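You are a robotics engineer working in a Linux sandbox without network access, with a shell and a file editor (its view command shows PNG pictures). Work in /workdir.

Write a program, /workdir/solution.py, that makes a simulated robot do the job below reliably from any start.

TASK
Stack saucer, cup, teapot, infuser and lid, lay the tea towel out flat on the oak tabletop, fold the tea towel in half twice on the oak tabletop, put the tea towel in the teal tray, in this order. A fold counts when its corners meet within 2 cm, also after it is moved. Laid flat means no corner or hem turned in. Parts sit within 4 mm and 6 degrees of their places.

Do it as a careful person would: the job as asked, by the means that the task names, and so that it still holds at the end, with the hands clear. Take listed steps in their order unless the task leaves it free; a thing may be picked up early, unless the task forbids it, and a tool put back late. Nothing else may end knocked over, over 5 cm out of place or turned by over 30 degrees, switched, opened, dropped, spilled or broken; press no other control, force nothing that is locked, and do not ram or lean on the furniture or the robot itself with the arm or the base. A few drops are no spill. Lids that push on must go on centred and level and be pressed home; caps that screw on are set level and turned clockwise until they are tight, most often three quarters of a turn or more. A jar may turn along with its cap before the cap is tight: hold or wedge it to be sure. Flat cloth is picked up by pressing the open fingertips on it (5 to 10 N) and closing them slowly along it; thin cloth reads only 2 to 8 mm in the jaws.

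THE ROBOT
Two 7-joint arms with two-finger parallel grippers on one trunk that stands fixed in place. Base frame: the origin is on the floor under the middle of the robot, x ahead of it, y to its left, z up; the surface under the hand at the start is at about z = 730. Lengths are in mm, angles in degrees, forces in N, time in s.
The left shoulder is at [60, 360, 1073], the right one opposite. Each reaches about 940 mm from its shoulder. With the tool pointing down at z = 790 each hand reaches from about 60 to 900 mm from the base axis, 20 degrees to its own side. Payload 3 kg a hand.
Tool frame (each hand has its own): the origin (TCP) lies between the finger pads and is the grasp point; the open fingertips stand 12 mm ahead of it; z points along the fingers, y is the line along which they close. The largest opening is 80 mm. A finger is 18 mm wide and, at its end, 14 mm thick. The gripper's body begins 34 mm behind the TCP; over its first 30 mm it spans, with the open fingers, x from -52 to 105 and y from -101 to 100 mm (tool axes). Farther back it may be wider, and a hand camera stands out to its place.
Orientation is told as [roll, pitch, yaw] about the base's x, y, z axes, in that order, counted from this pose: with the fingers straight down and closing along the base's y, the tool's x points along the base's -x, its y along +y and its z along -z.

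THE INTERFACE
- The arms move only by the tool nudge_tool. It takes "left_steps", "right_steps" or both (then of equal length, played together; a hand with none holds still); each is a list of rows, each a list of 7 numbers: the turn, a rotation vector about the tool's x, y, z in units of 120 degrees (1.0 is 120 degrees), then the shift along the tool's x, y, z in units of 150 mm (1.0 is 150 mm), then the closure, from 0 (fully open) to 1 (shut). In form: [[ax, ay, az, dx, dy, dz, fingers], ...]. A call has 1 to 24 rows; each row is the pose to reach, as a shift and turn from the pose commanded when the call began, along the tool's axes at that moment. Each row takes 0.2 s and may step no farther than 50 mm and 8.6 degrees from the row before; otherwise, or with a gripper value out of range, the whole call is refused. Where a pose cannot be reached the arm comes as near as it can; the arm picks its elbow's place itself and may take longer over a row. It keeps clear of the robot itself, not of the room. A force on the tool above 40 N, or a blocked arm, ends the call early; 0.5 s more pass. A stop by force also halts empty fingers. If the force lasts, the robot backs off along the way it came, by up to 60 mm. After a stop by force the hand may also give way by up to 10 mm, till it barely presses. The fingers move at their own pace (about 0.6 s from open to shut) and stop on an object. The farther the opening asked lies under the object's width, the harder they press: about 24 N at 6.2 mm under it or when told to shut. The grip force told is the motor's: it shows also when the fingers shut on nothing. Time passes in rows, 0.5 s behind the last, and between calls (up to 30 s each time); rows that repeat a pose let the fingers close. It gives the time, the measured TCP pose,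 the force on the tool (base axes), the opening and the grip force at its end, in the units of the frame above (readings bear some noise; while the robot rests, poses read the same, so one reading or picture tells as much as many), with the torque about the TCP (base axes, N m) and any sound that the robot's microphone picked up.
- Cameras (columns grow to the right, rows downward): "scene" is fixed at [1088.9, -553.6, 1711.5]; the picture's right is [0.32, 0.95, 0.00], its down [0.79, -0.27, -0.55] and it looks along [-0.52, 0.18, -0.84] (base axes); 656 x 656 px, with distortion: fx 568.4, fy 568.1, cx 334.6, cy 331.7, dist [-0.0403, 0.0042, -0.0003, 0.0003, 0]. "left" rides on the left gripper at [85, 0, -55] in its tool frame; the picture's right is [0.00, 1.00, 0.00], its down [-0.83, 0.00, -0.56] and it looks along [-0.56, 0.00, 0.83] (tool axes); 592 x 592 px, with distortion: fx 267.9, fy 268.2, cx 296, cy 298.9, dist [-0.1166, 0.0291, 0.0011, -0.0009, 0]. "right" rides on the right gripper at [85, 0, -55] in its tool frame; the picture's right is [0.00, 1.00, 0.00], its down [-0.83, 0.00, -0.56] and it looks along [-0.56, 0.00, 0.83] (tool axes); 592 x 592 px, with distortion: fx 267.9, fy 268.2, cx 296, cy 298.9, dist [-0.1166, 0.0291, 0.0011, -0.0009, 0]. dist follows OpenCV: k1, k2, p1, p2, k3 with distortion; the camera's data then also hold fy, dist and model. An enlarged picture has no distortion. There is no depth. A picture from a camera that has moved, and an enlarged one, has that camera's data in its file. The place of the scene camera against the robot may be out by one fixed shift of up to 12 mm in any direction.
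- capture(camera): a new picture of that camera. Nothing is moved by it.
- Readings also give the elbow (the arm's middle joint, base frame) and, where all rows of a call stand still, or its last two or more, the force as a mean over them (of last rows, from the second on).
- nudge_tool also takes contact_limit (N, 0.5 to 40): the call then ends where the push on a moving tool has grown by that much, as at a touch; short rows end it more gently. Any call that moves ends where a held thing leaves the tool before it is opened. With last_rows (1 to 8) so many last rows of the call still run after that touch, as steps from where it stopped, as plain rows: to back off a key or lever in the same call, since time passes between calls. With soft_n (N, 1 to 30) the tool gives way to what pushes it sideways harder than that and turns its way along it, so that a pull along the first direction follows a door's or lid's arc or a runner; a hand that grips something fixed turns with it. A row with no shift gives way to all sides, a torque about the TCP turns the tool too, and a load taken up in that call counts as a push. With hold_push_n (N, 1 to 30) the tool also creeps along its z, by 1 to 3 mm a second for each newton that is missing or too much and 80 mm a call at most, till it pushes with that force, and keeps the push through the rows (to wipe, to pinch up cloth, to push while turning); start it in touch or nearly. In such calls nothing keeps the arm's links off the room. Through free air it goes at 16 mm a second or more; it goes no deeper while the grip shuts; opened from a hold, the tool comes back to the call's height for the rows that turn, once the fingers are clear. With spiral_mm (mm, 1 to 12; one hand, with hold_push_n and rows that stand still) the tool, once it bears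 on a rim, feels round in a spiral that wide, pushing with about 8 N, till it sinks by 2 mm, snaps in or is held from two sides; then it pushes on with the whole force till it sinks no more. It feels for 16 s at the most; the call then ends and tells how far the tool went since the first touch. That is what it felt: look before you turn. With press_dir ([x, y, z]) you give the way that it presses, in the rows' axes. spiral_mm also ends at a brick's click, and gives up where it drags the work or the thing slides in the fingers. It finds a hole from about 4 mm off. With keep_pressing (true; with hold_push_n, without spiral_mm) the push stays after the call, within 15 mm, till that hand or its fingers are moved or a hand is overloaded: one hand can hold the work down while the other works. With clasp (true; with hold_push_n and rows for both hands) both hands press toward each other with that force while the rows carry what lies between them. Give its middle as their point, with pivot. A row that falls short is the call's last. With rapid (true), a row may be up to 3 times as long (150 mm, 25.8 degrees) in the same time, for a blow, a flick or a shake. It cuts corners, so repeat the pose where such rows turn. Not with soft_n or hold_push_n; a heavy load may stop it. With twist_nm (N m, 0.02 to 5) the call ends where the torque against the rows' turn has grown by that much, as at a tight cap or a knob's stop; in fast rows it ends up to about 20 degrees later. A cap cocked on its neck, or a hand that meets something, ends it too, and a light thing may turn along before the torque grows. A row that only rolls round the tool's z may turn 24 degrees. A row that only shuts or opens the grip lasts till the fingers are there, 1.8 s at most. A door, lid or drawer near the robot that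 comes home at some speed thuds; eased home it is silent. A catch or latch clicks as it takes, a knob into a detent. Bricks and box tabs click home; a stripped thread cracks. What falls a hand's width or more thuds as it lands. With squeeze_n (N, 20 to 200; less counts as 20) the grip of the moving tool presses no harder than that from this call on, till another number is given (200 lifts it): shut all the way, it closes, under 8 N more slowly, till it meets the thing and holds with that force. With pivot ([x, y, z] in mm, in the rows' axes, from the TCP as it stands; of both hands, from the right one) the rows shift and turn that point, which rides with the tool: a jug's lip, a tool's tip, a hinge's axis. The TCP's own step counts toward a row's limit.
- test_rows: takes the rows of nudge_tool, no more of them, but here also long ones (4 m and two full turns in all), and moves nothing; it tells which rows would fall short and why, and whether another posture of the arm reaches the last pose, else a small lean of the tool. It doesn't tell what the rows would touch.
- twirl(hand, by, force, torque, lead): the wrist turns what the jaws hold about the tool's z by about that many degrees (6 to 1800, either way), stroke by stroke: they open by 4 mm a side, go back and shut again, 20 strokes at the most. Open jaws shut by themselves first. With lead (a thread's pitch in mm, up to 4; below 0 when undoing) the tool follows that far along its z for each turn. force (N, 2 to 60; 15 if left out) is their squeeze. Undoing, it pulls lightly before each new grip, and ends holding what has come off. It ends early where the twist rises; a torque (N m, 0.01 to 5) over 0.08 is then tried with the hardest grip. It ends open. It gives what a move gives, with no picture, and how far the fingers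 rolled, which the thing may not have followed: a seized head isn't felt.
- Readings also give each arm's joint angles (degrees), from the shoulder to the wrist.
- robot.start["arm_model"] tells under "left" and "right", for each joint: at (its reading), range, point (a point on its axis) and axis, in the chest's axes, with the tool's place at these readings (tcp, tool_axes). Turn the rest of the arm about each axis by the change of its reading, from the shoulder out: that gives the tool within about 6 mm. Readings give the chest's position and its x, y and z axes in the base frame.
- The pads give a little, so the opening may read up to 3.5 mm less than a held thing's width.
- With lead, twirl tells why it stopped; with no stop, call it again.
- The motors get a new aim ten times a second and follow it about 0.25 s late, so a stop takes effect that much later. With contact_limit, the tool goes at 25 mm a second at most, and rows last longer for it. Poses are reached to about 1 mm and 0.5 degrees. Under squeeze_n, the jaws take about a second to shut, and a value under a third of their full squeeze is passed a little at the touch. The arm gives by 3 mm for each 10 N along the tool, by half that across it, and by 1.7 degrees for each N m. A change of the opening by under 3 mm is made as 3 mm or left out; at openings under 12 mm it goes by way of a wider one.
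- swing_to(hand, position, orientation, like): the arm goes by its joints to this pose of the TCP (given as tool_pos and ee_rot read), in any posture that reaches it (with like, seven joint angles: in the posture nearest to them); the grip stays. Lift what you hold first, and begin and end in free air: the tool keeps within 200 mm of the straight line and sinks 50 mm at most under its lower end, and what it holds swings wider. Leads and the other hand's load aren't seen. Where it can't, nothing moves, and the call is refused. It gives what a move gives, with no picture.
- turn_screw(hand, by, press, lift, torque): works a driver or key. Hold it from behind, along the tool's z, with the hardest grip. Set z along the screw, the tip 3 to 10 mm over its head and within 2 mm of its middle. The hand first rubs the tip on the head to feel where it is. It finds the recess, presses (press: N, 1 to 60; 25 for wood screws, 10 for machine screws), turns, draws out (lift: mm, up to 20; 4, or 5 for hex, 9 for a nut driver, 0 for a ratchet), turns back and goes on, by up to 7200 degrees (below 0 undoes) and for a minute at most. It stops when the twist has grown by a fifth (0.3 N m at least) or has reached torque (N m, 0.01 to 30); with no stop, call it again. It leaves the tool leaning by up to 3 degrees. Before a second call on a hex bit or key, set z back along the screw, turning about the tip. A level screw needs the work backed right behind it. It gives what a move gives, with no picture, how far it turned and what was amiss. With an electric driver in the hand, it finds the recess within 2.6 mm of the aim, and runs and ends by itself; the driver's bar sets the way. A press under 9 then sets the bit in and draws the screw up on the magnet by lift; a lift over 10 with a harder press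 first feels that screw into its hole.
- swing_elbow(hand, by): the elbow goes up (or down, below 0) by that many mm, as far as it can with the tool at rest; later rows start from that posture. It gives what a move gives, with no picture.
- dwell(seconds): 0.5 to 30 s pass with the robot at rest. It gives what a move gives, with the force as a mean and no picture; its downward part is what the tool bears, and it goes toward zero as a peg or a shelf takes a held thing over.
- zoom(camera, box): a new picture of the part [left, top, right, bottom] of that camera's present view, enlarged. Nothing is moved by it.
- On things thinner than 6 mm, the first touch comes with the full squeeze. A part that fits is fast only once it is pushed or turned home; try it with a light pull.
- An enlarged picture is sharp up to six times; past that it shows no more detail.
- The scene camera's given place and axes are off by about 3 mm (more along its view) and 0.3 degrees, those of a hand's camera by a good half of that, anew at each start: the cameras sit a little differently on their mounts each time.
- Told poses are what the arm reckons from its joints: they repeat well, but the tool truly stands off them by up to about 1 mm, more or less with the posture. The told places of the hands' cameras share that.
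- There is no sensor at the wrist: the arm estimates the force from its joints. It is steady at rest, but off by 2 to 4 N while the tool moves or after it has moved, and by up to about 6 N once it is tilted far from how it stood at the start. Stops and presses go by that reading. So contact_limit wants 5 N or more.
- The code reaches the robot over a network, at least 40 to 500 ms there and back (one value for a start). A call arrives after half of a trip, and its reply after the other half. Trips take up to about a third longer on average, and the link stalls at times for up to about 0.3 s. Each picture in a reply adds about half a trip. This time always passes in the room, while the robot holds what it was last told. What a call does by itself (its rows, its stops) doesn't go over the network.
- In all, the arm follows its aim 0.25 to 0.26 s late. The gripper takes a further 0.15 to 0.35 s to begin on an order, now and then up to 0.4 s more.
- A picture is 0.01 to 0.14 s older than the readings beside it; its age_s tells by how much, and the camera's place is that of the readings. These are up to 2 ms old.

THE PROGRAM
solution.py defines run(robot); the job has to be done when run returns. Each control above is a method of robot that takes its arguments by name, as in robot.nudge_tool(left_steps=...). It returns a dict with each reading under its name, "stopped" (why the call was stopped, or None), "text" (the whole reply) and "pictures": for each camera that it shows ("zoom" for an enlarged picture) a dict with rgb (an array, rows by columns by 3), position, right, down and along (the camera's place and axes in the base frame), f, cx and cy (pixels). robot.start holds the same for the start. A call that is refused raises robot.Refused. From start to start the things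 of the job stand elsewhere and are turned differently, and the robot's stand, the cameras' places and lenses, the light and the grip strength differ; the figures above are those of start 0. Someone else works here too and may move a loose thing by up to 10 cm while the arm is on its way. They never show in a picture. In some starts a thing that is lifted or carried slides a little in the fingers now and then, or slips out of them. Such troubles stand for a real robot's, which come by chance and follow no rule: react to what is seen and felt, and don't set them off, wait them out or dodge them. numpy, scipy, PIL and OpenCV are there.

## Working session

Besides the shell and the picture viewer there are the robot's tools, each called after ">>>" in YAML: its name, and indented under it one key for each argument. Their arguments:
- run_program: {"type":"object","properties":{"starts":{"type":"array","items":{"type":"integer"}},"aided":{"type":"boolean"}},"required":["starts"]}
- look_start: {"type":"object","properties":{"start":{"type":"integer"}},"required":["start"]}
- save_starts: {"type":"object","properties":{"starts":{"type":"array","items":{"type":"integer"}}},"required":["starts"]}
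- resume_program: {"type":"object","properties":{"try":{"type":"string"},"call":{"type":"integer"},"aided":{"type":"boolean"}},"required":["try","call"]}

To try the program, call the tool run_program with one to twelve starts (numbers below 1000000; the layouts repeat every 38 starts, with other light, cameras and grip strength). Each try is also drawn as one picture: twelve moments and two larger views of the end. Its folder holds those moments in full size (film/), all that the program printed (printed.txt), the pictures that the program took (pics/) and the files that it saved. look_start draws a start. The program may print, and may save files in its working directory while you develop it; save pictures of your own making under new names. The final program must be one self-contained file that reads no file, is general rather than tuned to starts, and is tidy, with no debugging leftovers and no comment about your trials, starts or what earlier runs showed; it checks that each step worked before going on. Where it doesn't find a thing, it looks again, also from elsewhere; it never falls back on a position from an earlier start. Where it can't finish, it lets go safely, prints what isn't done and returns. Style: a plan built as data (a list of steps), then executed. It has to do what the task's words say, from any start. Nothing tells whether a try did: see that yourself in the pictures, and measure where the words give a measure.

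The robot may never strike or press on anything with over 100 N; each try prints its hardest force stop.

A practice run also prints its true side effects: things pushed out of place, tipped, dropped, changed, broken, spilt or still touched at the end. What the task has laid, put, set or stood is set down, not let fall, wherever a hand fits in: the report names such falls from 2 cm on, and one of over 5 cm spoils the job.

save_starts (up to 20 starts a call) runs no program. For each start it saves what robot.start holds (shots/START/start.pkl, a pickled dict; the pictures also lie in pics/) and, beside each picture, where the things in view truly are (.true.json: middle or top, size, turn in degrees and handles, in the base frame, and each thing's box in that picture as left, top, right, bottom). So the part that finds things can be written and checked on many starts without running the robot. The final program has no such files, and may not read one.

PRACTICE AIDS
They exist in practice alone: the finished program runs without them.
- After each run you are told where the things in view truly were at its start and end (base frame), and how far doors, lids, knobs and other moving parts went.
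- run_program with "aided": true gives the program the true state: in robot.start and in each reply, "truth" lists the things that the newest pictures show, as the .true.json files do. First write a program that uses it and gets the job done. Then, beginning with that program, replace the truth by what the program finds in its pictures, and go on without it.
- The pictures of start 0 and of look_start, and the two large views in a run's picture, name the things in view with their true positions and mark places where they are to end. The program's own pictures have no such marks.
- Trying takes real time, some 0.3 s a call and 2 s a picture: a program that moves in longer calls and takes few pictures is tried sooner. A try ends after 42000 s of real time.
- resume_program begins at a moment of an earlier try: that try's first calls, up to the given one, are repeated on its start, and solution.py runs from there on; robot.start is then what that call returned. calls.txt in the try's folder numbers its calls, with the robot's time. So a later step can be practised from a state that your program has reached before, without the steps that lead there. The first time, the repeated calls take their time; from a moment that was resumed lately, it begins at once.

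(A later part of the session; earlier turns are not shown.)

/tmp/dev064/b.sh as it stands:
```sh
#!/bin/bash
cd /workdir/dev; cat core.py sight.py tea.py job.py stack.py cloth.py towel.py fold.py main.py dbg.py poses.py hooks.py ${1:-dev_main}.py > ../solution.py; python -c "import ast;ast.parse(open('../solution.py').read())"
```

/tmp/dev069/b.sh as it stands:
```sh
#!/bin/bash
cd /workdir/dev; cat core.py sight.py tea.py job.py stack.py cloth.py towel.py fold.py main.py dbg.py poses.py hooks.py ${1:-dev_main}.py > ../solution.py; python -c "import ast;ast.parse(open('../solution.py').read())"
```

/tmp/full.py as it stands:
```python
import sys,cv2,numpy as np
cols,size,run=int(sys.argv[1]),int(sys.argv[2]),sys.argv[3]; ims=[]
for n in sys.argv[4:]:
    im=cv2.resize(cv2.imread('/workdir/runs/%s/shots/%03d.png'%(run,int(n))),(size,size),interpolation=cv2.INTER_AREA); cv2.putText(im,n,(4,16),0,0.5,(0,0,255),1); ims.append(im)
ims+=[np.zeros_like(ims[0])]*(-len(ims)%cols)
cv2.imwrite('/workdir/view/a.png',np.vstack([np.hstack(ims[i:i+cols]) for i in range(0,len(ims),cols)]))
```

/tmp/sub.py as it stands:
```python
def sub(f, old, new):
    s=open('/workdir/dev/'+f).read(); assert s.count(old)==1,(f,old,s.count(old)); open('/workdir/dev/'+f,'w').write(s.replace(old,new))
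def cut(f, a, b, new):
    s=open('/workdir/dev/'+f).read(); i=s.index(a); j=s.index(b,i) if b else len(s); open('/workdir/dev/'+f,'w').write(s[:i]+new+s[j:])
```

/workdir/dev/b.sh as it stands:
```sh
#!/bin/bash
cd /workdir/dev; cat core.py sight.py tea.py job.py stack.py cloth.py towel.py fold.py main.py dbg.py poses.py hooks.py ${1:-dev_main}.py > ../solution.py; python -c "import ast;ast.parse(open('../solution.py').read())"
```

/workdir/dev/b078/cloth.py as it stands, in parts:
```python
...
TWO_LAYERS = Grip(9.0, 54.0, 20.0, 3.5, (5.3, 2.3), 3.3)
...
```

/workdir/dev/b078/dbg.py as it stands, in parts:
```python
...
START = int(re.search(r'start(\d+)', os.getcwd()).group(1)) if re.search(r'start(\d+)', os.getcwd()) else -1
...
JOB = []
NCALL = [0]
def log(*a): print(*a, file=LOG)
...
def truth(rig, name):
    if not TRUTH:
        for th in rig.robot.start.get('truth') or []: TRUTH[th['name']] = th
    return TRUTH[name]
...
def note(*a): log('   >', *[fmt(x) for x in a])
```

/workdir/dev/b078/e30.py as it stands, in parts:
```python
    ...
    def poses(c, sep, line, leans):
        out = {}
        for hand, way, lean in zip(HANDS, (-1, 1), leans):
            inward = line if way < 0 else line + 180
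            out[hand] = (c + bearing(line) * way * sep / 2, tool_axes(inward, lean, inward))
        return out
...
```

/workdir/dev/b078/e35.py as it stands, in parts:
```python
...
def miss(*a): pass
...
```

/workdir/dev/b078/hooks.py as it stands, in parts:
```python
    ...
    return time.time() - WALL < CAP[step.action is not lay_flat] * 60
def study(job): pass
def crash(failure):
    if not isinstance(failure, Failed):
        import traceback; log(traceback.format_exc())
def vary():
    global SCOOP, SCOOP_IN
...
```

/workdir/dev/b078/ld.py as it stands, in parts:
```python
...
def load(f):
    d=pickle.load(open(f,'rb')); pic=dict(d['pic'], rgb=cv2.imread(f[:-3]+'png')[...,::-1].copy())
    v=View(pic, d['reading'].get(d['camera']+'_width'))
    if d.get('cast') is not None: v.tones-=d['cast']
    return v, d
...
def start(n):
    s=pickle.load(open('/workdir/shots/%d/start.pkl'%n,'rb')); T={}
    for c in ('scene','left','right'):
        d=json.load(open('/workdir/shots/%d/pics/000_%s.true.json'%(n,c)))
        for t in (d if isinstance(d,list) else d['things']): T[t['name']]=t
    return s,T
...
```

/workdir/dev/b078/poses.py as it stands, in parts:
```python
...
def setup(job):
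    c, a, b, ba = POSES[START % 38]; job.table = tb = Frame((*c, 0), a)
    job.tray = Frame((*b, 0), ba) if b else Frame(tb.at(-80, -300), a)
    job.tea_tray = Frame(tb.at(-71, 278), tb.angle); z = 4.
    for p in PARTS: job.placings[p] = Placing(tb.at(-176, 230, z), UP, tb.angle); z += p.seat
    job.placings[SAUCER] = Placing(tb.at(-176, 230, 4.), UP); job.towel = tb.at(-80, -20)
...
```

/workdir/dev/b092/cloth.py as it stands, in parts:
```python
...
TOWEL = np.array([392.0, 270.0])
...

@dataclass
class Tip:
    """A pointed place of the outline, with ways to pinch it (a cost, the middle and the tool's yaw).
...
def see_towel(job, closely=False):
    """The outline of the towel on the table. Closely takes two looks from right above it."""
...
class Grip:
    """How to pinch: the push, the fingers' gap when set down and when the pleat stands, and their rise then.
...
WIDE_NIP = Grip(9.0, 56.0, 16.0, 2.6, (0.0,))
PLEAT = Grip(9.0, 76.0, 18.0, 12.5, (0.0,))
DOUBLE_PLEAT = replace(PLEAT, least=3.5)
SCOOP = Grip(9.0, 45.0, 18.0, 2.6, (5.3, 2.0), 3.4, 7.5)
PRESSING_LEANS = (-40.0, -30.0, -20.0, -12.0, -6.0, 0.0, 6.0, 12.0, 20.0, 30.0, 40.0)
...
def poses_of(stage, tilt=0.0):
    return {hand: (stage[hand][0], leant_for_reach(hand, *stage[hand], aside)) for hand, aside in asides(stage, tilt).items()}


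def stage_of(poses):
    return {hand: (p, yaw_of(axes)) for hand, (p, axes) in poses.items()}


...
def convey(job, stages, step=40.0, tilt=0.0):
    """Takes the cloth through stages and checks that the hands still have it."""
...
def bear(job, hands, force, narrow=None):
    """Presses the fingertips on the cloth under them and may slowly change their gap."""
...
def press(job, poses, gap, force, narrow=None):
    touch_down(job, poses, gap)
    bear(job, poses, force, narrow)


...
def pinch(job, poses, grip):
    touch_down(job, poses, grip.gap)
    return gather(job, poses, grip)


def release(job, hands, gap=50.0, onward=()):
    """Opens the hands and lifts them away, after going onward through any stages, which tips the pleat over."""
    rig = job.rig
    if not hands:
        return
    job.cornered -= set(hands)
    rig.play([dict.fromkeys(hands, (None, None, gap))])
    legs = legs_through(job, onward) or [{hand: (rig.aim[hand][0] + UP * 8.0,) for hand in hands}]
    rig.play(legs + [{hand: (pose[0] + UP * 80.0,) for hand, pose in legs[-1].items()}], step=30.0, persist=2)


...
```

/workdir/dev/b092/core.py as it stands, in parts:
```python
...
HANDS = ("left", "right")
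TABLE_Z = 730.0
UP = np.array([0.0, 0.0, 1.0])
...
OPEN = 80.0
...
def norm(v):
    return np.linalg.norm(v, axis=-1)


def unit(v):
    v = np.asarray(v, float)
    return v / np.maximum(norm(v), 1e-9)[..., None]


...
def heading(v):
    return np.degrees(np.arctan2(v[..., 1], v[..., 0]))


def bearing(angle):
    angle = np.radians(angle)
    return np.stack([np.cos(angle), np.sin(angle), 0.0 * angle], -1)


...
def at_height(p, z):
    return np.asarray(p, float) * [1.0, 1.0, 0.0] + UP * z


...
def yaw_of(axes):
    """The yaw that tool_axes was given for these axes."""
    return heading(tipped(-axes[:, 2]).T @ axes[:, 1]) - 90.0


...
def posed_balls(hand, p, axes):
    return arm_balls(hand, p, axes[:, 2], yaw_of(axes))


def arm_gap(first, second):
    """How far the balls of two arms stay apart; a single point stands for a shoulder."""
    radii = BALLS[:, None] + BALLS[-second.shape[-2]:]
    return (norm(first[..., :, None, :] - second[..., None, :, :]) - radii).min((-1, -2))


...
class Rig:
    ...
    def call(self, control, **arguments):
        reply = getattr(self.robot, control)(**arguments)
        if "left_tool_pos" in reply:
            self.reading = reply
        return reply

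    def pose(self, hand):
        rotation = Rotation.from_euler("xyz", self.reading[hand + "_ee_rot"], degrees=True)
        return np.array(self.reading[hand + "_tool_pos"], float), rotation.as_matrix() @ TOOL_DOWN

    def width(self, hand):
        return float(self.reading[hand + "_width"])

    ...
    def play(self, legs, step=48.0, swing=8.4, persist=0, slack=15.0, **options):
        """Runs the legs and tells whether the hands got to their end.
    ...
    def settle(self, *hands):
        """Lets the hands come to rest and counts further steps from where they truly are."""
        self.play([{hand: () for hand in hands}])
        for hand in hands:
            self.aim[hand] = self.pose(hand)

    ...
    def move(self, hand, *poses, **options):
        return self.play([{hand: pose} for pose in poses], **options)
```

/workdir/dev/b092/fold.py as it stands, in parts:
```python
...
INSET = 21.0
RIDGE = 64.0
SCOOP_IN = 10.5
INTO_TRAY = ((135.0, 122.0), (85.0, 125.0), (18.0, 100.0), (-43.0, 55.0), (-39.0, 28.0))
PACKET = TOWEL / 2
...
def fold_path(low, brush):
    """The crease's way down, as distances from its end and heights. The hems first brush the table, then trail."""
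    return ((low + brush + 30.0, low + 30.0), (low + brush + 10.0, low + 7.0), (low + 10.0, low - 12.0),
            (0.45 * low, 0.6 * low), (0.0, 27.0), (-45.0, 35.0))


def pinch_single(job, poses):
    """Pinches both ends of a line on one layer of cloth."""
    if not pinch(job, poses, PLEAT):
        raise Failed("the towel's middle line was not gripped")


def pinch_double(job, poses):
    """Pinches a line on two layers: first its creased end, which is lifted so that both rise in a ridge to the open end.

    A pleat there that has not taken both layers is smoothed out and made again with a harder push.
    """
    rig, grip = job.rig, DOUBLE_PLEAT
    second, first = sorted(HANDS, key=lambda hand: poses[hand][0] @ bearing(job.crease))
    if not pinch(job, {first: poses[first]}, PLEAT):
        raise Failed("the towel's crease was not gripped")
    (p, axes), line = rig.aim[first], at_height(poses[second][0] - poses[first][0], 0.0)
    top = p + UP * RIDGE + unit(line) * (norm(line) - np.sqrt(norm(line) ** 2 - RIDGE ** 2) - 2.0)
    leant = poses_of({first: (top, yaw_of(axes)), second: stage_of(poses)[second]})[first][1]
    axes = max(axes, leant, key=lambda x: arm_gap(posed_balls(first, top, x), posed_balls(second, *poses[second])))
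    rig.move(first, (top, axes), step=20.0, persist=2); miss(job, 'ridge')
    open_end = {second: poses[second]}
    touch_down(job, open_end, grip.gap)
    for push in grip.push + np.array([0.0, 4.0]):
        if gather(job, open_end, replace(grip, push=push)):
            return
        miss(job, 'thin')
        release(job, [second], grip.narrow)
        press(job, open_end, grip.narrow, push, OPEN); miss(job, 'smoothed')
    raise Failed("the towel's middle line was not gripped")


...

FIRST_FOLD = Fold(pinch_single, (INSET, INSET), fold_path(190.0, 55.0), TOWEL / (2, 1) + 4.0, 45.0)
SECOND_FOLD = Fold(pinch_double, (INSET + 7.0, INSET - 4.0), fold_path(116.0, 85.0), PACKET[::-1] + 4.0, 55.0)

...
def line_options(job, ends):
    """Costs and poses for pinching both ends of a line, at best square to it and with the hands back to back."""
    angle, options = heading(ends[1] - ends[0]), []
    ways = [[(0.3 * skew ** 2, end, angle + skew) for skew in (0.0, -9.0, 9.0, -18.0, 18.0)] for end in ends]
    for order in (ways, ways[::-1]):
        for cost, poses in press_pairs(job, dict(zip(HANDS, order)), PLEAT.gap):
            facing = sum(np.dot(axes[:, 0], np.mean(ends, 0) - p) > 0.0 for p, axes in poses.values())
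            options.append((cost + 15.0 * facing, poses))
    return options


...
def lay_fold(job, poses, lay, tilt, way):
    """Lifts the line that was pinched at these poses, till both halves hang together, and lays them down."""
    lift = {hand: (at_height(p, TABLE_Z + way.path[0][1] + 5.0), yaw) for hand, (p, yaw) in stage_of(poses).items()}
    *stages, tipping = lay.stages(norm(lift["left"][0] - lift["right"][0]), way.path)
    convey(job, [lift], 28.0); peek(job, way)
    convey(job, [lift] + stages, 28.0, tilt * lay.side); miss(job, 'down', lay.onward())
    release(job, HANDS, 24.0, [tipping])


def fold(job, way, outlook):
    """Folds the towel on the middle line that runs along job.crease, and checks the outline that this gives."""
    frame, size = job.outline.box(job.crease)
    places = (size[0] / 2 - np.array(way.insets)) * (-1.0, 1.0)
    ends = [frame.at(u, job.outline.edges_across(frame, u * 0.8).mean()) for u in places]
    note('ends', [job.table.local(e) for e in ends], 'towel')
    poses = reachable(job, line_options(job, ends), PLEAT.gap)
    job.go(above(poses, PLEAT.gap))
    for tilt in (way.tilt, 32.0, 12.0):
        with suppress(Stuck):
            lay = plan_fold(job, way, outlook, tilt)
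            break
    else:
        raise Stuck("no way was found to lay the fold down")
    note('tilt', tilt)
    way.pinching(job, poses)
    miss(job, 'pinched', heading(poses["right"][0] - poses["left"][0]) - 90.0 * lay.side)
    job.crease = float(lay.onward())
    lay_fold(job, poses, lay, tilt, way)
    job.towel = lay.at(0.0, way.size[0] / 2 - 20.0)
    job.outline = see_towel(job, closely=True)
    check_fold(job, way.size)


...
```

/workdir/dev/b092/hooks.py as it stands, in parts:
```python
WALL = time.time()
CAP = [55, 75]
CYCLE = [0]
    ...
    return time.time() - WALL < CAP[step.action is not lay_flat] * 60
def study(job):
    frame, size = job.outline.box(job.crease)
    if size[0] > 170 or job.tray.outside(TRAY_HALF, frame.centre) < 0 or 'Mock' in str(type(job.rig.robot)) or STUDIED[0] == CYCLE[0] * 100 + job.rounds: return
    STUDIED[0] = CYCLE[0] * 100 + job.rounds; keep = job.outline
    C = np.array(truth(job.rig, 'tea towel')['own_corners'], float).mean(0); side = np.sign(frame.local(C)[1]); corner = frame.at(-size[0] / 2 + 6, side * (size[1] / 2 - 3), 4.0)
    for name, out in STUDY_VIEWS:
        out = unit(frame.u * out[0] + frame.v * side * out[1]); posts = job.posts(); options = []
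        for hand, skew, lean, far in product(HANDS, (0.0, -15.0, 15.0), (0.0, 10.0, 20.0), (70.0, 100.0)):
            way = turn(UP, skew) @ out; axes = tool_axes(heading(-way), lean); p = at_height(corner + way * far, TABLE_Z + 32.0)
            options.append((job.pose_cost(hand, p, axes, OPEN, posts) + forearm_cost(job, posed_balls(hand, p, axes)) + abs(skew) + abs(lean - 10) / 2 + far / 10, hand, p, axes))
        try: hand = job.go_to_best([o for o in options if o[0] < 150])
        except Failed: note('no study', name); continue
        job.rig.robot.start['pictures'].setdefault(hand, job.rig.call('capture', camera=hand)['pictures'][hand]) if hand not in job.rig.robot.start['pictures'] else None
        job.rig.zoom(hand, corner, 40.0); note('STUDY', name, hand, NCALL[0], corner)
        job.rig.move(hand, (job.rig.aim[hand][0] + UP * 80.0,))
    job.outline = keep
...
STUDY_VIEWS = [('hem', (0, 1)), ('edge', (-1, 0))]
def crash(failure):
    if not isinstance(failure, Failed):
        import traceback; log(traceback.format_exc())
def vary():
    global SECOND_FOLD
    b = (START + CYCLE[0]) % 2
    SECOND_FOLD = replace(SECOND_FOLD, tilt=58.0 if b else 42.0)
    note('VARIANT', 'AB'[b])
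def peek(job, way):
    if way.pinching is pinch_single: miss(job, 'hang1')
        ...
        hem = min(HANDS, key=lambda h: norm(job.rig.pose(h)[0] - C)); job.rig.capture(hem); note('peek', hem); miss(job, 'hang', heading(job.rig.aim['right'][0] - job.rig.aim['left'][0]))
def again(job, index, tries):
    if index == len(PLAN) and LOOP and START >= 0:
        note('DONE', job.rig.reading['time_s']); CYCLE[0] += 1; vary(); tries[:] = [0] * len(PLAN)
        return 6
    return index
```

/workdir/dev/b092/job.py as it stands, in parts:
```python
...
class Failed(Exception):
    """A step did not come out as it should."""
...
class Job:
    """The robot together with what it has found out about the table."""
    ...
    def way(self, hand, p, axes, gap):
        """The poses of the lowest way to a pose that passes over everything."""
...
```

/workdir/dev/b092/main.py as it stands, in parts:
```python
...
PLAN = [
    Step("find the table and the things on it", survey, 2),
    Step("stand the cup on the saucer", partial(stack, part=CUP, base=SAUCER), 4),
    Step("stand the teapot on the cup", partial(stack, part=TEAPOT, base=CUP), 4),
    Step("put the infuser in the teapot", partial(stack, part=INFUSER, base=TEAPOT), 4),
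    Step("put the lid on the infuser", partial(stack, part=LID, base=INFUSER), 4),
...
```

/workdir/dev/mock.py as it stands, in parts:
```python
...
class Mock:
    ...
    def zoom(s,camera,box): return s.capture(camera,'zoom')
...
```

```bash
cd /workdir; cat > /tmp/ed.py <<'EOF'
exec(open('/tmp/sub.py').read())
sub('cloth.py', '''PLEAT = Grip(9.0, 76.0, 18.0, 12.5, (0.0,))
DOUBLE_PLEAT = replace(PLEAT, least=3.5)
''', '''PLEAT_GAP = 54.0
''')
sub('cloth.py', '''def release(job, hands, gap=50.0, onward=()):''', '''def pleat(job, poses):
    """Shuts the fingertips while they still press on the cloth, so that no layer springs back. Gives the widths read."""
    press(job, poses, PLEAT_GAP, 9.0, 0.01)
    job.rig.gap.update(dict.fromkeys(poses, 0.0))
    job.rig.settle(*poses)
    note('pleat', [(job.rig.width(hand), job.rig.reading[hand + '_finger_force']) for hand in poses], 'towel')
    return np.array([job.rig.width(hand) for hand in poses])


def unpleat(job, hands):
    """Smooths pleats out by opening the fingertips while they press on the cloth."""
    job.rig.play([dict.fromkeys(hands, (None, None, 12.0))])
    bear(job, hands, 9.0, OPEN)
    release(job, hands, OPEN)


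def release(job, hands, gap=50.0, onward=()):''')
cut('fold.py', 'def pinch_single', '@dataclass\nclass Fold', '''def pinch_single(job, poses):
    """Pinches both ends of a line on one layer of cloth."""
    if pleat(job, poses).min() < 0.6:
        unpleat(job, HANDS)
        raise Failed("the towel's middle line was not gripped")


def pinch_double(job, poses):
    """Pinches a line on two layers: first its creased end, which is lifted so that both rise in a ridge to the open end.

    A pleat there that has not taken both layers, or has doubled, is smoothed out and made again.
    """
    rig = job.rig
    second, first = sorted(HANDS, key=lambda hand: poses[hand][0] @ bearing(job.crease))
    pleat(job, {first: poses[first]})
    (p, axes), line = rig.aim[first], at_height(poses[second][0] - poses[first][0], 0.0)
    top = p + UP * RIDGE + unit(line) * (norm(line) - np.sqrt(norm(line) ** 2 - RIDGE ** 2) - 2.0)
    leant = poses_of({first: (top, yaw_of(axes)), second: stage_of(poses)[second]})[first][1]
    axes = max(axes, leant, key=lambda x: arm_gap(posed_balls(first, top, x), posed_balls(second, *poses[second])))
    rig.move(first, (top, axes), step=20.0, persist=2); miss(job, 'ridge')
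    for inward in (0.0, 5.0, -3.0):
        p, axes = poses[second]
        if TWO_LAYERS[0] < pleat(job, {second: (p - unit(line) * inward, axes)})[0] < TWO_LAYERS[1]:
            jaw(job, second); return
        miss(job, 'thin'); jaw(job, second)
        unpleat(job, [second]); miss(job, 'smoothed')
    raise Failed("the towel's middle line was not gripped")


''')
sub('fold.py', 'SCOOP_IN = 10.5\n', 'TWO_LAYERS = (3.5, 9.0)\nSCOOP_IN = 10.5\n')
sub('fold.py', '''fold_path(190.0, 55.0), TOWEL / (2, 1) + 4.0, 45.0)''', '''fold_path(185.0, 55.0), TOWEL / (2, 1) + 4.0, 35.0)''')
sub('fold.py', '''(INSET + 7.0, INSET - 4.0), fold_path(116.0, 85.0), PACKET[::-1] + 4.0, 55.0)''', '''(INSET + 2.0, INSET - 2.0), fold_path(119.0, 85.0), PACKET[::-1] + 4.0, 35.0)''')
sub('fold.py', '(way.tilt, 32.0, 12.0)', '(way.tilt, 24.0, 10.0)')
s=open('/workdir/dev/fold.py').read().replace('PLEAT.gap','PLEAT_GAP'); open('/workdir/dev/fold.py','w').write(s)
sub('fold.py', "    convey(job, [lift], 28.0); peek(job, way)\n", "")
cut('hooks.py', 'def study(job):', 'def crash', '''def study(job): pass
def jaw(job, hand):
    if 'Mock' not in str(type(job.rig.robot)):
        p, axes = job.rig.pose(hand); job.rig.zoom(hand, p + axes[:, 2] * 4.0 + axes[:, 0] * 10.0, 34.0); note('JAW', NCALL[0])
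''')
cut('hooks.py', 'def vary():', 'def again', '''SHALLOW = Grip(9.0, 50.0, 18.0, 3.1, (3.1,))
def pinch_shallow(job, poses):
    if not pinch(job, poses, SHALLOW): raise Failed('thin')
def vary():
    global FIRST_FOLD
    b = (START + CYCLE[0]) % 3 == 0
    FIRST_FOLD = replace(FIRST_FOLD, pinching=pinch_shallow if b else pinch_single, path=fold_path(194.0 if b else 185.0, 55.0))
    note('VARIANT', 'PS'[b])
''')
sub('hooks.py', 'CAP = [55, 75]', 'CAP = [46, 58]')
EOF
python /tmp/ed.py; bash dev/b.sh; cd /tmp; python /workdir/dev/mock.py 3 | tail -5 | cut -c1-200
```

```text
   > FAILED lay the tea towel out flat a corner or hem of the towel is turned in 382.00
3 state put_away sim s 617 calls 336 cpu 37
```

```bash
cd /workdir; sed -n 1,13p dev/poses.py | cut -c1-250; cat > dev/r.py <<'EOF'

import json
PAR = dict(first=7, last=9)
def params():
    f = '/workdir/dev/queue.json'; q = json.load(open(f))
    if q: PAR.update(q[0]); json.dump(q[1:], open(f, 'w'))
    log('   > PAR', PAR)
def run(robot):
    try:
        job = Job(robot); JOB.append(job); setup(job); rig = job.rig; params()
        robot.start['pictures'].update({h: rig.call('capture', camera=h)['pictures'][h] for h in (*HANDS, 'scene')})
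        t = truth(rig, 'tea towel'); job.towel = at_height(np.array(t['centre'], float), TABLE_Z); C = np.array(t['own_corners'], float)
        if PAR['first'] == 8:
            v = unit(at_height(C[1] + C[2] - C[0] - C[3], 0.0)); u = np.cross(v, UP); job.crease = heading(u * np.sign(u @ (np.array(t['centre']) - C.mean(0))))
        exec(PAR.get('code', ''), globals(), dict(job=job))
        if PAR['first'] > 6: job.outline = see_towel(job, closely=True)
        for step in PLAN[PAR['first']:PAR['last'] + 1]:
            note('STEP', step.what, rig.reading['time_s']); step.action(job)
    except Exception:
        import traceback; log(traceback.format_exc())
EOF
echo '[]' > dev/queue.json; bash dev/b.sh r
```

```text
POSES = {0: ([561.0, -400.0], 0.0, [493.0, -701.0], -2.0), 1: ([711.0, -50.0], 0.0, [643.0, -353.0], -1.0), 2: ([644.0, 78.0], 45.0, [783.0, -198.0], 47.0), 3: ([611.0, -50.0], 0.0, [537.0, -345.0], -3.0), 4: ([611.0, -400.0], 0.0, [490.0, -695.0], -

def setup(job):
    c, a, b, ba = POSES[START % 38]; job.table = tb = Frame((*c, 0), a)
    job.tray = Frame((*b, 0), ba) if b else Frame(tb.at(-80, -300), a)
    job.tea_tray = Frame(tb.at(-71, 278), tb.angle); z = 4.
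    for p in PARTS: job.placings[p] = Placing(tb.at(-176, 230, z), UP, tb.angle); z += p.seat
    job.placings[SAUCER] = Placing(tb.at(-176, 230, 4.), UP); job.towel = tb.at(-80, -20)
def true_outline(job):
    C = np.array(truth(job.rig, 'tea towel')['own_corners'], float); o = Outline.__new__(Outline)
    if np.cross(C[1] - C[0], C[2] - C[1])[2] < 0: C = C[::-1]
    o.rim = np.vstack([np.linspace(C[i], C[(i + 1) % 4], int(norm(C[i] - C[(i + 1) % 4]) / 2), endpoint=False) for i in range(4)]); o.middle = C.mean(0)
    return o
```

>>> resume_program:
  try: "086_start652"
  call: 115
  aided: true

```text
start 652: the program ran to its end; ended at 309 s after 69 calls; force stops 0; side effects: none; picture: runs/096_start652/film.png
truly, at the start (base frame, mm): blue-rimmed saucer middle [434.0, 172.0, 741.0], turned -89.0 degrees; wide teacup middle [569.0, 175.0, 759.0], turned 91.0 degrees; little teapot middle [655.0, 253.0, 770.0], turned -89.0 degrees; tea infuser middle [501.0, 297.0, 758.0], turned -89.0 degrees; teapot lid middle [414.0, 295.0, 748.0], turned -89.0 degrees; tea towel middle [521.0, -57.0, 752.0], its own corners [[472.0, -55.0, 740.0], [448.0, -132.0, 733.0], [526.0, -87.0, 789.0], [573.0, 68.0, 731.0]], 25% lying open; oak tabletop top [611.0, -50.0, 730.0], turned -90.0 degrees; basket top [524.0, -345.0, 734.0], turned -85.0 degrees; teal tray middle [524.0, -345.0, 747.0], turned -85.0 degrees; wooden tea tray middle [538.0, 223.0, 737.0], turned -89.0 degrees; cover board middle [790.0, -288.0, 607.0], turned -90.0 degrees
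truly, at the end (base frame, mm): blue-rimmed saucer middle [434.0, 172.0, 741.0], turned -89.0 degrees; wide teacup middle [569.0, 175.0, 759.0], turned 91.0 degrees; little teapot middle [655.0, 253.0, 770.0], turned -89.0 degrees; tea infuser middle [501.0, 297.0, 758.0], turned -89.0 degrees; teapot lid middle [414.0, 295.0, 748.0], turned -89.0 degrees; tea towel middle [612.0, -78.0, 741.0], its own corners [[569.0, -194.0, 735.0], [566.0, -194.0, 737.0], [487.0, -70.0, 731.0], [615.0, -94.0, 731.0]], 32% lying open; oak tabletop top [611.0, -50.0, 730.0], turned -90.0 degrees; basket top [524.0, -345.0, 734.0], turned -85.0 degrees; teal tray middle [524.0, -345.0, 747.0], turned -85.0 degrees
truly, parts that move: coffee mill drawer slides from 0 (shut) to 70 (open) mm: -0 at the start, -0 to -0 on the way, -0 at the end
```

```bash
cd /workdir; grep -A12 Traceback runs/096*/log.txt; grep -E "> (pleat|MISS|fold|tray|tilt|STEP|JAW)" runs/096*/log.txt | cut -c6-200
```

```text
Traceback (most recent call last):
  File "solution.py", line 2819, in run
    note('STEP', step.what, rig.reading['time_s']); step.action(job)
                                                    ~~~~~~~~~~~^^^^^
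  File "solution.py", line 2573, in fold_again
    fold(job, SECOND_FOLD, partial(boarding_cost, job))
    ~~~~^^^^^^^^^^^^^^^^^^^^^^^^^^^^^^^^^^^^^^^^^^^^^^^
  File "solution.py", line 2540, in fold
    check_fold(job, way.size)
    ~~~~~~~~~~^^^^^^^^^^^^^^^
  File "solution.py", line 2448, in check_fold
    raise Failed("the towel's edges do not meet")
<run_path>.Failed: the towel's edges do not meet
STEP fold the tea towel in half 187.80
tilt 35.00
pleat ((2.40 39.30) (2.20 38.90)) TRUE[[-248,-164,1],[-257,110,1],[95,116,1],[100,-161,1]] 0.89
MISS pinched [[-171,-138,1],[-179,136,1],[173,140,1],[177,-137,1]] f1 [348,352] max 448 top 18 w [2.4, 2.2] t 216.1
MISS down [[1,-137,3],[2,138,2],[-1,137,1],[-1,-139,1]] f1 [3,3] max 277 top 26 w [2.4, 2.2] t 223.7
fold [-67.8, -20.4, 2.0] [-68.1, -20.6, 0.0] -0.70 [198.8, 279.8] [5.7, 4.6, 3.7, 3.3] 3.66 1.01 280.44 TRUE[[-164,-156,3],[-163,119,2],[-166,118,1],[-166,-158,1]] 0.52
MISS fold [[1,-137,3],[2,138,2],[-1,137,1],[-1,-139,1]] f1 [3,3] max 277 top 7 w [] t 238.6
STEP fold the tea towel in half again 238.60
tilt 35.00
pleat ((2.40 39.20)) TRUE[[-149,-155,3],[-144,120,2],[-147,119,1],[-151,-157,1]] 0.47
MISS ridge [[0,-135,3],[3,137,2],[0,136,1],[-2,-138,1]] f1 [4,3] max 275 top 73 w [2.4] t 266.9
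pleat ((4.20 4.40)) TRUE[[-153,-131,2],[-147,100,3],[-143,111,1],[-145,-149,1]] 0.42
JAW 53
MISS pinched [[114,-4,2],[-117,-2,3],[-128,2,1],[132,4,1]] f1 [20,12] max 260 top 73 w [2.4, 4.2] t 279.5
MISS down [[10,-56,4],[7,-56,7],[-71,69,1],[55,44,1]] f1 [110,147] max 148 top 39 w [2.6, 2.4] t 287.1
fold [7.0, -41.7, 2.0] [-1.8, -42.4, 0.0] -7.44 [193.2, 204.5] [61.7, 37.8, 4.0, 23.2] 58.06 1.23 106.04 TRUE[[-42,-144,5],[-45,-144,7],[-124,-20,1],[4,-44,1]] 0.32
MISS fold [[10,-56,5],[7,-56,7],[-72,68,1],[56,44,1]] f1 [110,147] max 148 top 41 w [] t 308.7
```

```bash
cd /workdir; sed -n '/MISS ridge/,/MISS down/p' runs/096*/log.txt | cut -c1-210; python /tmp/full.py 3 420 096_start652 $(grep -B1 "MISS ridge" runs/096*/log.txt | grep -o "^#[0-9]*" | tr -d '#') 53 54
```

```text
   > MISS ridge [[0,-135,3],[3,137,2],[0,136,1],[-2,-138,1]] f1 [4,3] max 275 top 73 w [2.4] t 266.9
#49 nudge_tool R[1] [465.0, -70.3, 799.4] [-0.3, 0.1, -0.6] F[0.33, 0.21, -0.79] w53.9/0 t=267.9 real=2 
#50 nudge_tool R[4] [465.5, -70.3, 745.3] [-0.3, 0.1, -0.7] F[1.5, -1.5, 2.4] w53.9/0 t=269.3 real=4 
#51 nudge_tool R[19] [465.4, -69.1, 744.8] [0.1, 0.0, -0.5] F[-1.07, 0.21, 8.97] w4.2/4 q[24,31,9,134,-17,16,48] t=278.7 real=28 
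#52 nudge_tool R[1] [465.4, -69.1, 744.8] [0.1, 0.0, -0.5] F[-1.54, 1.2, 9.32] w4.2/4 t=279.5 real=3 
   > pleat ((4.20 4.40)) TRUE[[-153,-131,2],[-147,100,3],[-143,111,1],[-145,-149,1]] 0.42
#53 zoom right real=2 
   > JAW 53
#54 zoom scene real=2 
   > MISS pinched [[114,-4,2],[-117,-2,3],[-128,2,1],[132,4,1]] f1 [20,12] max 260 top 73 w [2.4, 4.2] t 279.5
#55 nudge_tool L[21] [519.3, -30.4, 842.9] [-35.3, -8.3, -87.6] F[-0.5, 0.5, 0.2] w2.2/39 q[-20,81,76,90,-44,83,-29] R[21] [518.5, -189.0, 843.7] [35.2, -8.1, 86.8] F[-1.9, 0.5, -1.7] w2.4/40 q[-1,29,16,115,10,
#56 nudge_tool L[8] [690.3, -30.5, 755.1] [-17.2, -10.8, -88.5] F[-1.9, -0.1, 3.5] w2.6/39 q[-1,87,64,53,-51,76,-48] R[8] [690.4, -190.2, 754.1] [20.2, -8.5, 88.4] F[-1.4, -0.9, 0.5] w2.4/39 q[2,55,12,82,2,62,-
   > convey TRUE[[-42,-144,4],[-45,-144,7],[-123,-19,1],[3,-44,1]] 0.31
#57 zoom scene real=1 
   > MISS down [[10,-56,4],[7,-56,7],[-71,69,1],[55,44,1]] f1 [110,147] max 148 top 39 w [2.6, 2.4] t 287.1
```

View /workdir/view/a.png

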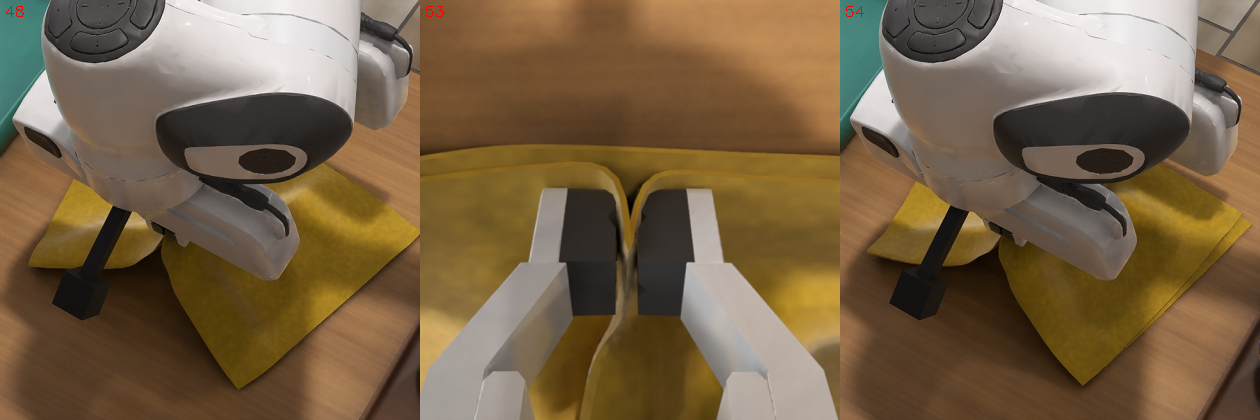

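```bash
cd /workdir; sed -n '/MISS fold/,/> pleat/p' runs/096*/log.txt | head -32 | cut -c1-130; tail -45 runs/096*/calls.txt | head -24 | cut -c1-90
```

```text
   > MISS fold [[1,-137,3],[2,138,2],[-1,137,1],[-1,-139,1]] f1 [3,3] max 277 top 7 w [] t 238.6
   > STEP fold the tea towel in half again 238.60
   > reach 0 33.55 ((l [10.3, -21.5] -180.70 12.00) (r [-146.5, -19.6] -0.70 0.08))
   > within 33.55 [-68.1, -20.6, 0.0] -0.70 True
   > ends ([-144.5, -19.3, 0.0] [12.3, -21.9, 0.0]) TRUE[[-164,-156,3],[-163,119,2],[-166,118,1],[-166,-158,1]] 0.52
   > reach 0 34.16 ((l [12.3, -21.9] -180.94 12.00) (r [-144.5, -19.3] -0.94 0.08))
#39 nudge_tool L[21] [657.2, 193.4, 873.2] [-8.1, -5.1, -123.0] F[-0.5, 1.5, 1.2] w53.9/0 q[16,31,-1,103,4,55,-111] R[21] [486.4, 
#40 nudge_tool L[8] [621.8, -71.7, 800.7] [-0.1, -12.6, 179.0] F[-0.1, 0.6, -0.3] w53.9/0 q[-2,77,64,70,-56,77,-122] R[8] [465.2, 
#41 swing_elbow  real=1  left hand out of reach, approached as far as the arm can: row 1
   > choose lay the fold down 65.03 19.37 0 ((l [125.0, 18.0, 35.0] -90) (r [125.0, -138.0, 35.0] 90))
   > tilt 35.00
#43 nudge_tool L[1] [622.7, -71.1, 800.9] [0.0, -12.6, 179.2] F[-0.52, 0.24, -0.3] w53.9/0 t=256.8 real=1 
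#44 nudge_tool L[4] [622.4, -71.1, 746.5] [0.0, -12.6, 179.2] F[-0.3, 0.2, 1.1] w53.9/0 t=258.2 real=2 
#45 nudge_tool L[19] [623.4, -72.2, 746.0] [0.0, -12.2, 179.1] F[-0.94, -0.09, 8.68] w2.4/39 q[-2,87,69,66,-67,78,-122] t=264.2 re
#46 nudge_tool L[1] [623.4, -72.2, 746.0] [0.0, -12.2, 179.1] F[-0.02, -2.41, 9.32] w2.4/39 t=265.0 real=2 
   > pleat ((2.40 39.20)) TRUE[[-149,-155,3],[-144,120,2],[-147,119,1],[-151,-157,1]] 0.47
   > MISS fold [[10,-56,5],[7,-56,7],[-72,68,1],[56,44,1]] f1 [110,147] max 148 top 41 w [] t 308.7
Traceback (most recent call last):
  File "solution.py", line 2819, in run
    note('STEP', step.what, rig.reading['time_s']); step.action(job)
                                                    ~~~~~~~~~~~^^^^^
  File "solution.py", line 2573, in fold_again
    fold(job, SECOND_FOLD, partial(boarding_cost, job))
    ~~~~^^^^^^^^^^^^^^^^^^^^^^^^^^^^^^^^^^^^^^^^^^^^^^^
  File "solution.py", line 2540, in fold
    check_fold(job, way.size)
    ~~~~~~~~~~^^^^^^^^^^^^^^^
  File "solution.py", line 2448, in check_fold
    raise Failed("the towel's edges do not meet")
<run_path>.Failed: the towel's edges do not meet

140 223.9 s zoom
141 225.2 s nudge_tool
142 227.0 s nudge_tool
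143 227.4 s test_rows
144 232.2 s nudge_tool
145 233.0 s nudge_tool
146 233.2 s test_rows
147 235.6 s nudge_tool
148 235.7 s capture
149 238.6 s nudge_tool
150 238.7 s capture
151 238.9 s zoom
152 244.8 s test_rows
153 245.6 s test_rows
154 250.4 s nudge_tool
155 254.3 s nudge_tool
156 255.8 s swing_elbow
157 256.0 s test_rows
158 256.8 s nudge_tool
159 258.2 s nudge_tool
160 264.2 s nudge_tool
161 265.0 s nudge_tool
162 266.9 s nudge_tool
163 267.0 s zoom
```

```bash
cd /workdir; cat dev/b.sh; wc -l dev/*.py | tail -40; cat dev/e55.py
```

```text
#!/bin/bash
cd /workdir/dev; cat core.py sight.py tea.py job.py stack.py cloth.py towel.py fold.py main.py dbg.py poses.py hooks.py ${1:-dev_main}.py > ../solution.py; python -c "import ast;ast.parse(open('../solution.py').read())"
    11 dev/m1.py
    21 dev/m2.py
    54 dev/main.py
    95 dev/mock.py
    10 dev/mont.py
    30 dev/p1.py
     9 dev/p10.py
    10 dev/p11.py
    14 dev/p12.py
    16 dev/p13.py
     8 dev/p14.py
     9 dev/p15.py
    23 dev/p2.py
    25 dev/p3.py
    10 dev/p4.py
     9 dev/p5.py
    18 dev/p6.py
    18 dev/p7.py
     9 dev/p8.py
    16 dev/p9.py
    25 dev/plan1.py
    11 dev/plan2.py
     9 dev/plan3.py
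    22 dev/poses.py
    20 dev/r.py
    11 dev/show.py
   128 dev/sight.py
   261 dev/stack.py
    22 dev/summ.py
    17 dev/summ2.py
   192 dev/tea.py
    25 dev/top.py
   619 dev/towel.py
   410 dev/towel_061.py
    82 dev/towel_oldfold.py
    18 dev/tv.py
    49 dev/x27.py
    60 dev/x28.py
    58 dev/x29.py
  6723 total

import json
PAR = {}
def params():
    f = '/workdir/dev/queue.json'; q = json.load(open(f))
    if q: PAR.update(q[0]); json.dump(q[1:], open(f, 'w'))
def geo(job):
    t = truth(job.rig, 'tea towel'); C = np.array(t['own_corners'], float)
    v = unit(at_height(C[1] + C[2] - C[0] - C[3], 0.0)); u = np.cross(v, UP); u *= np.sign(u @ (np.array(t['centre']) - C.mean(0)))
    return C, u, v
ORDER = [0, 1, 3, 2]
def peek(job, way): pass
def close_pressed(job, hand, push, narrow, rate, dither, drift):
    rig = job.rig; p, axes = rig.aim[hand]; gap = rig.gap[hand]; n = max(int(abs(gap - narrow) / rate), 1); x = unit(at_height(axes[:, 0], 0.0))
    legs = [{hand: (), 'rows': 5}] + [{hand: (p + x * dither * (-1) ** i * (i < n) + drift * i / n, None, gap + (narrow - gap) * i / n)} for i in range(1, n + 1)]
    rig.play(legs, persist=2, hold_push_n=push, press_dir=[float(a) for a in -axes[2]])
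def trial(job, n, gap=52, push=9, inset=16, lean=0, rate=4, dither=0, drift=0, bias=0.0, roll=0.0):
    rig = job.rig
    C, u, v = geo(job); mid = at_height(C.mean(0), TABLE_Z)
    def state():
        L = (np.array(truth(rig, 'tea towel')['own_corners'], float)[ORDER] - mid) @ v
        return ((L[3] - L[2]) - (L[1] - L[0])) / 2
    U = (C[ORDER] - mid) @ u; V = (C[ORDER] - mid) @ v
    pre = 'span %d %d off %d %d du %d' % (V[1] - V[0], V[3] - V[2], V[0] - V[2], V[1] - V[3], U[:2].mean() - U[2:].mean())
    if min(V[1] - V[0], V[3] - V[2]) < 250 or np.ptp(U) > 25 or max(abs(V[0] - V[2]), abs(V[1] - V[3])) > 14: note('TRIAL spoiled', pre); return False
    point = mid + u * (max(U[:2].mean(), U[2:].mean()) + inset) + v * bias
    options = [(cost + 20.0 * (poses[hand][1][:, 0] @ u > 0) + 8.0 * abs(np.degrees(np.arcsin(poses[hand][1][:, 2] @ u)) - lean) + 100.0 * (hand != LAST[0]), poses) for hand in HANDS for cost, poses in press_poses(job, hand, [(0.0, point, heading(u))], gap)]
    poses = min(options, key=lambda x: x[0])[1] if LAST[0] else reachable(job, options, gap); (hand, (p0, axes)), = poses.items(); s = [state()]
    if LAST[0]: rig.play([{hand: (p0 + UP * 16.0, axes, gap)}, {hand: (p0 + UP * 9.0,)}, {hand: (p0 + UP * 5.0,)}], step=24.0)
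    else: touch_down(job, poses, gap)
    LAST[0] = hand
    close_pressed(job, hand, push, 0.01, rate, dither, -u * drift); s.append(state())
    rig.gap[hand] = 0.0; rig.settle(hand); w = rig.width(hand); p1 = rig.aim[hand][0]
    lifted = 2.9 < w < 7.0 and PAR.get('lift', 1)
    if lifted: rig.play([{hand: (p1 + UP * 40.0,), 'rows': 4}, {hand: (), 'rows': 1}], persist=2)
    s.append(state())
    log('   > TRIAL %d gap%d p%d in%d lean%d rate%d dith%d drift%d bias%d | %s | pre %.0f g %.0f L %.0f w %.1f %.1f' % (n, gap, push, inset, np.degrees(np.arcsin(axes[:, 2] @ u)) + 0.01, rate, dither, drift, bias, pre, *s, w, rig.width(hand)))
    if lifted: rig.play([{hand: (p1 + UP * 4.0,)}], step=15.0, persist=2)
    rig.play([{hand: (None, None, 12.0)}])
    close_pressed(job, hand, 9.0, 80.0, 7.0, 0.0, u * drift); rig.play([{hand: (rig.aim[hand][0] + UP * 25.0,)}], persist=2)
    return True
LAST = [None]
def run(robot):
    try:
        job = Job(robot); JOB.append(job); setup(job); rig = job.rig; params()
        robot.start['pictures'].update({h: rig.call('capture', camera=h)['pictures'][h] for h in HANDS})
        rig.call('capture', camera='scene')
        C = np.array(truth(rig, 'tea towel')['own_corners'], float)
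        ORDER[:] = [0, 1, 3, 2] if C[:2, 2].sum() > C[2:, 2].sum() else [3, 2, 0, 1]
        for n, t in enumerate(PAR['trials']):
            if not trial(job, n, **t): break
    except Exception:
        import traceback; log(traceback.format_exc())
```

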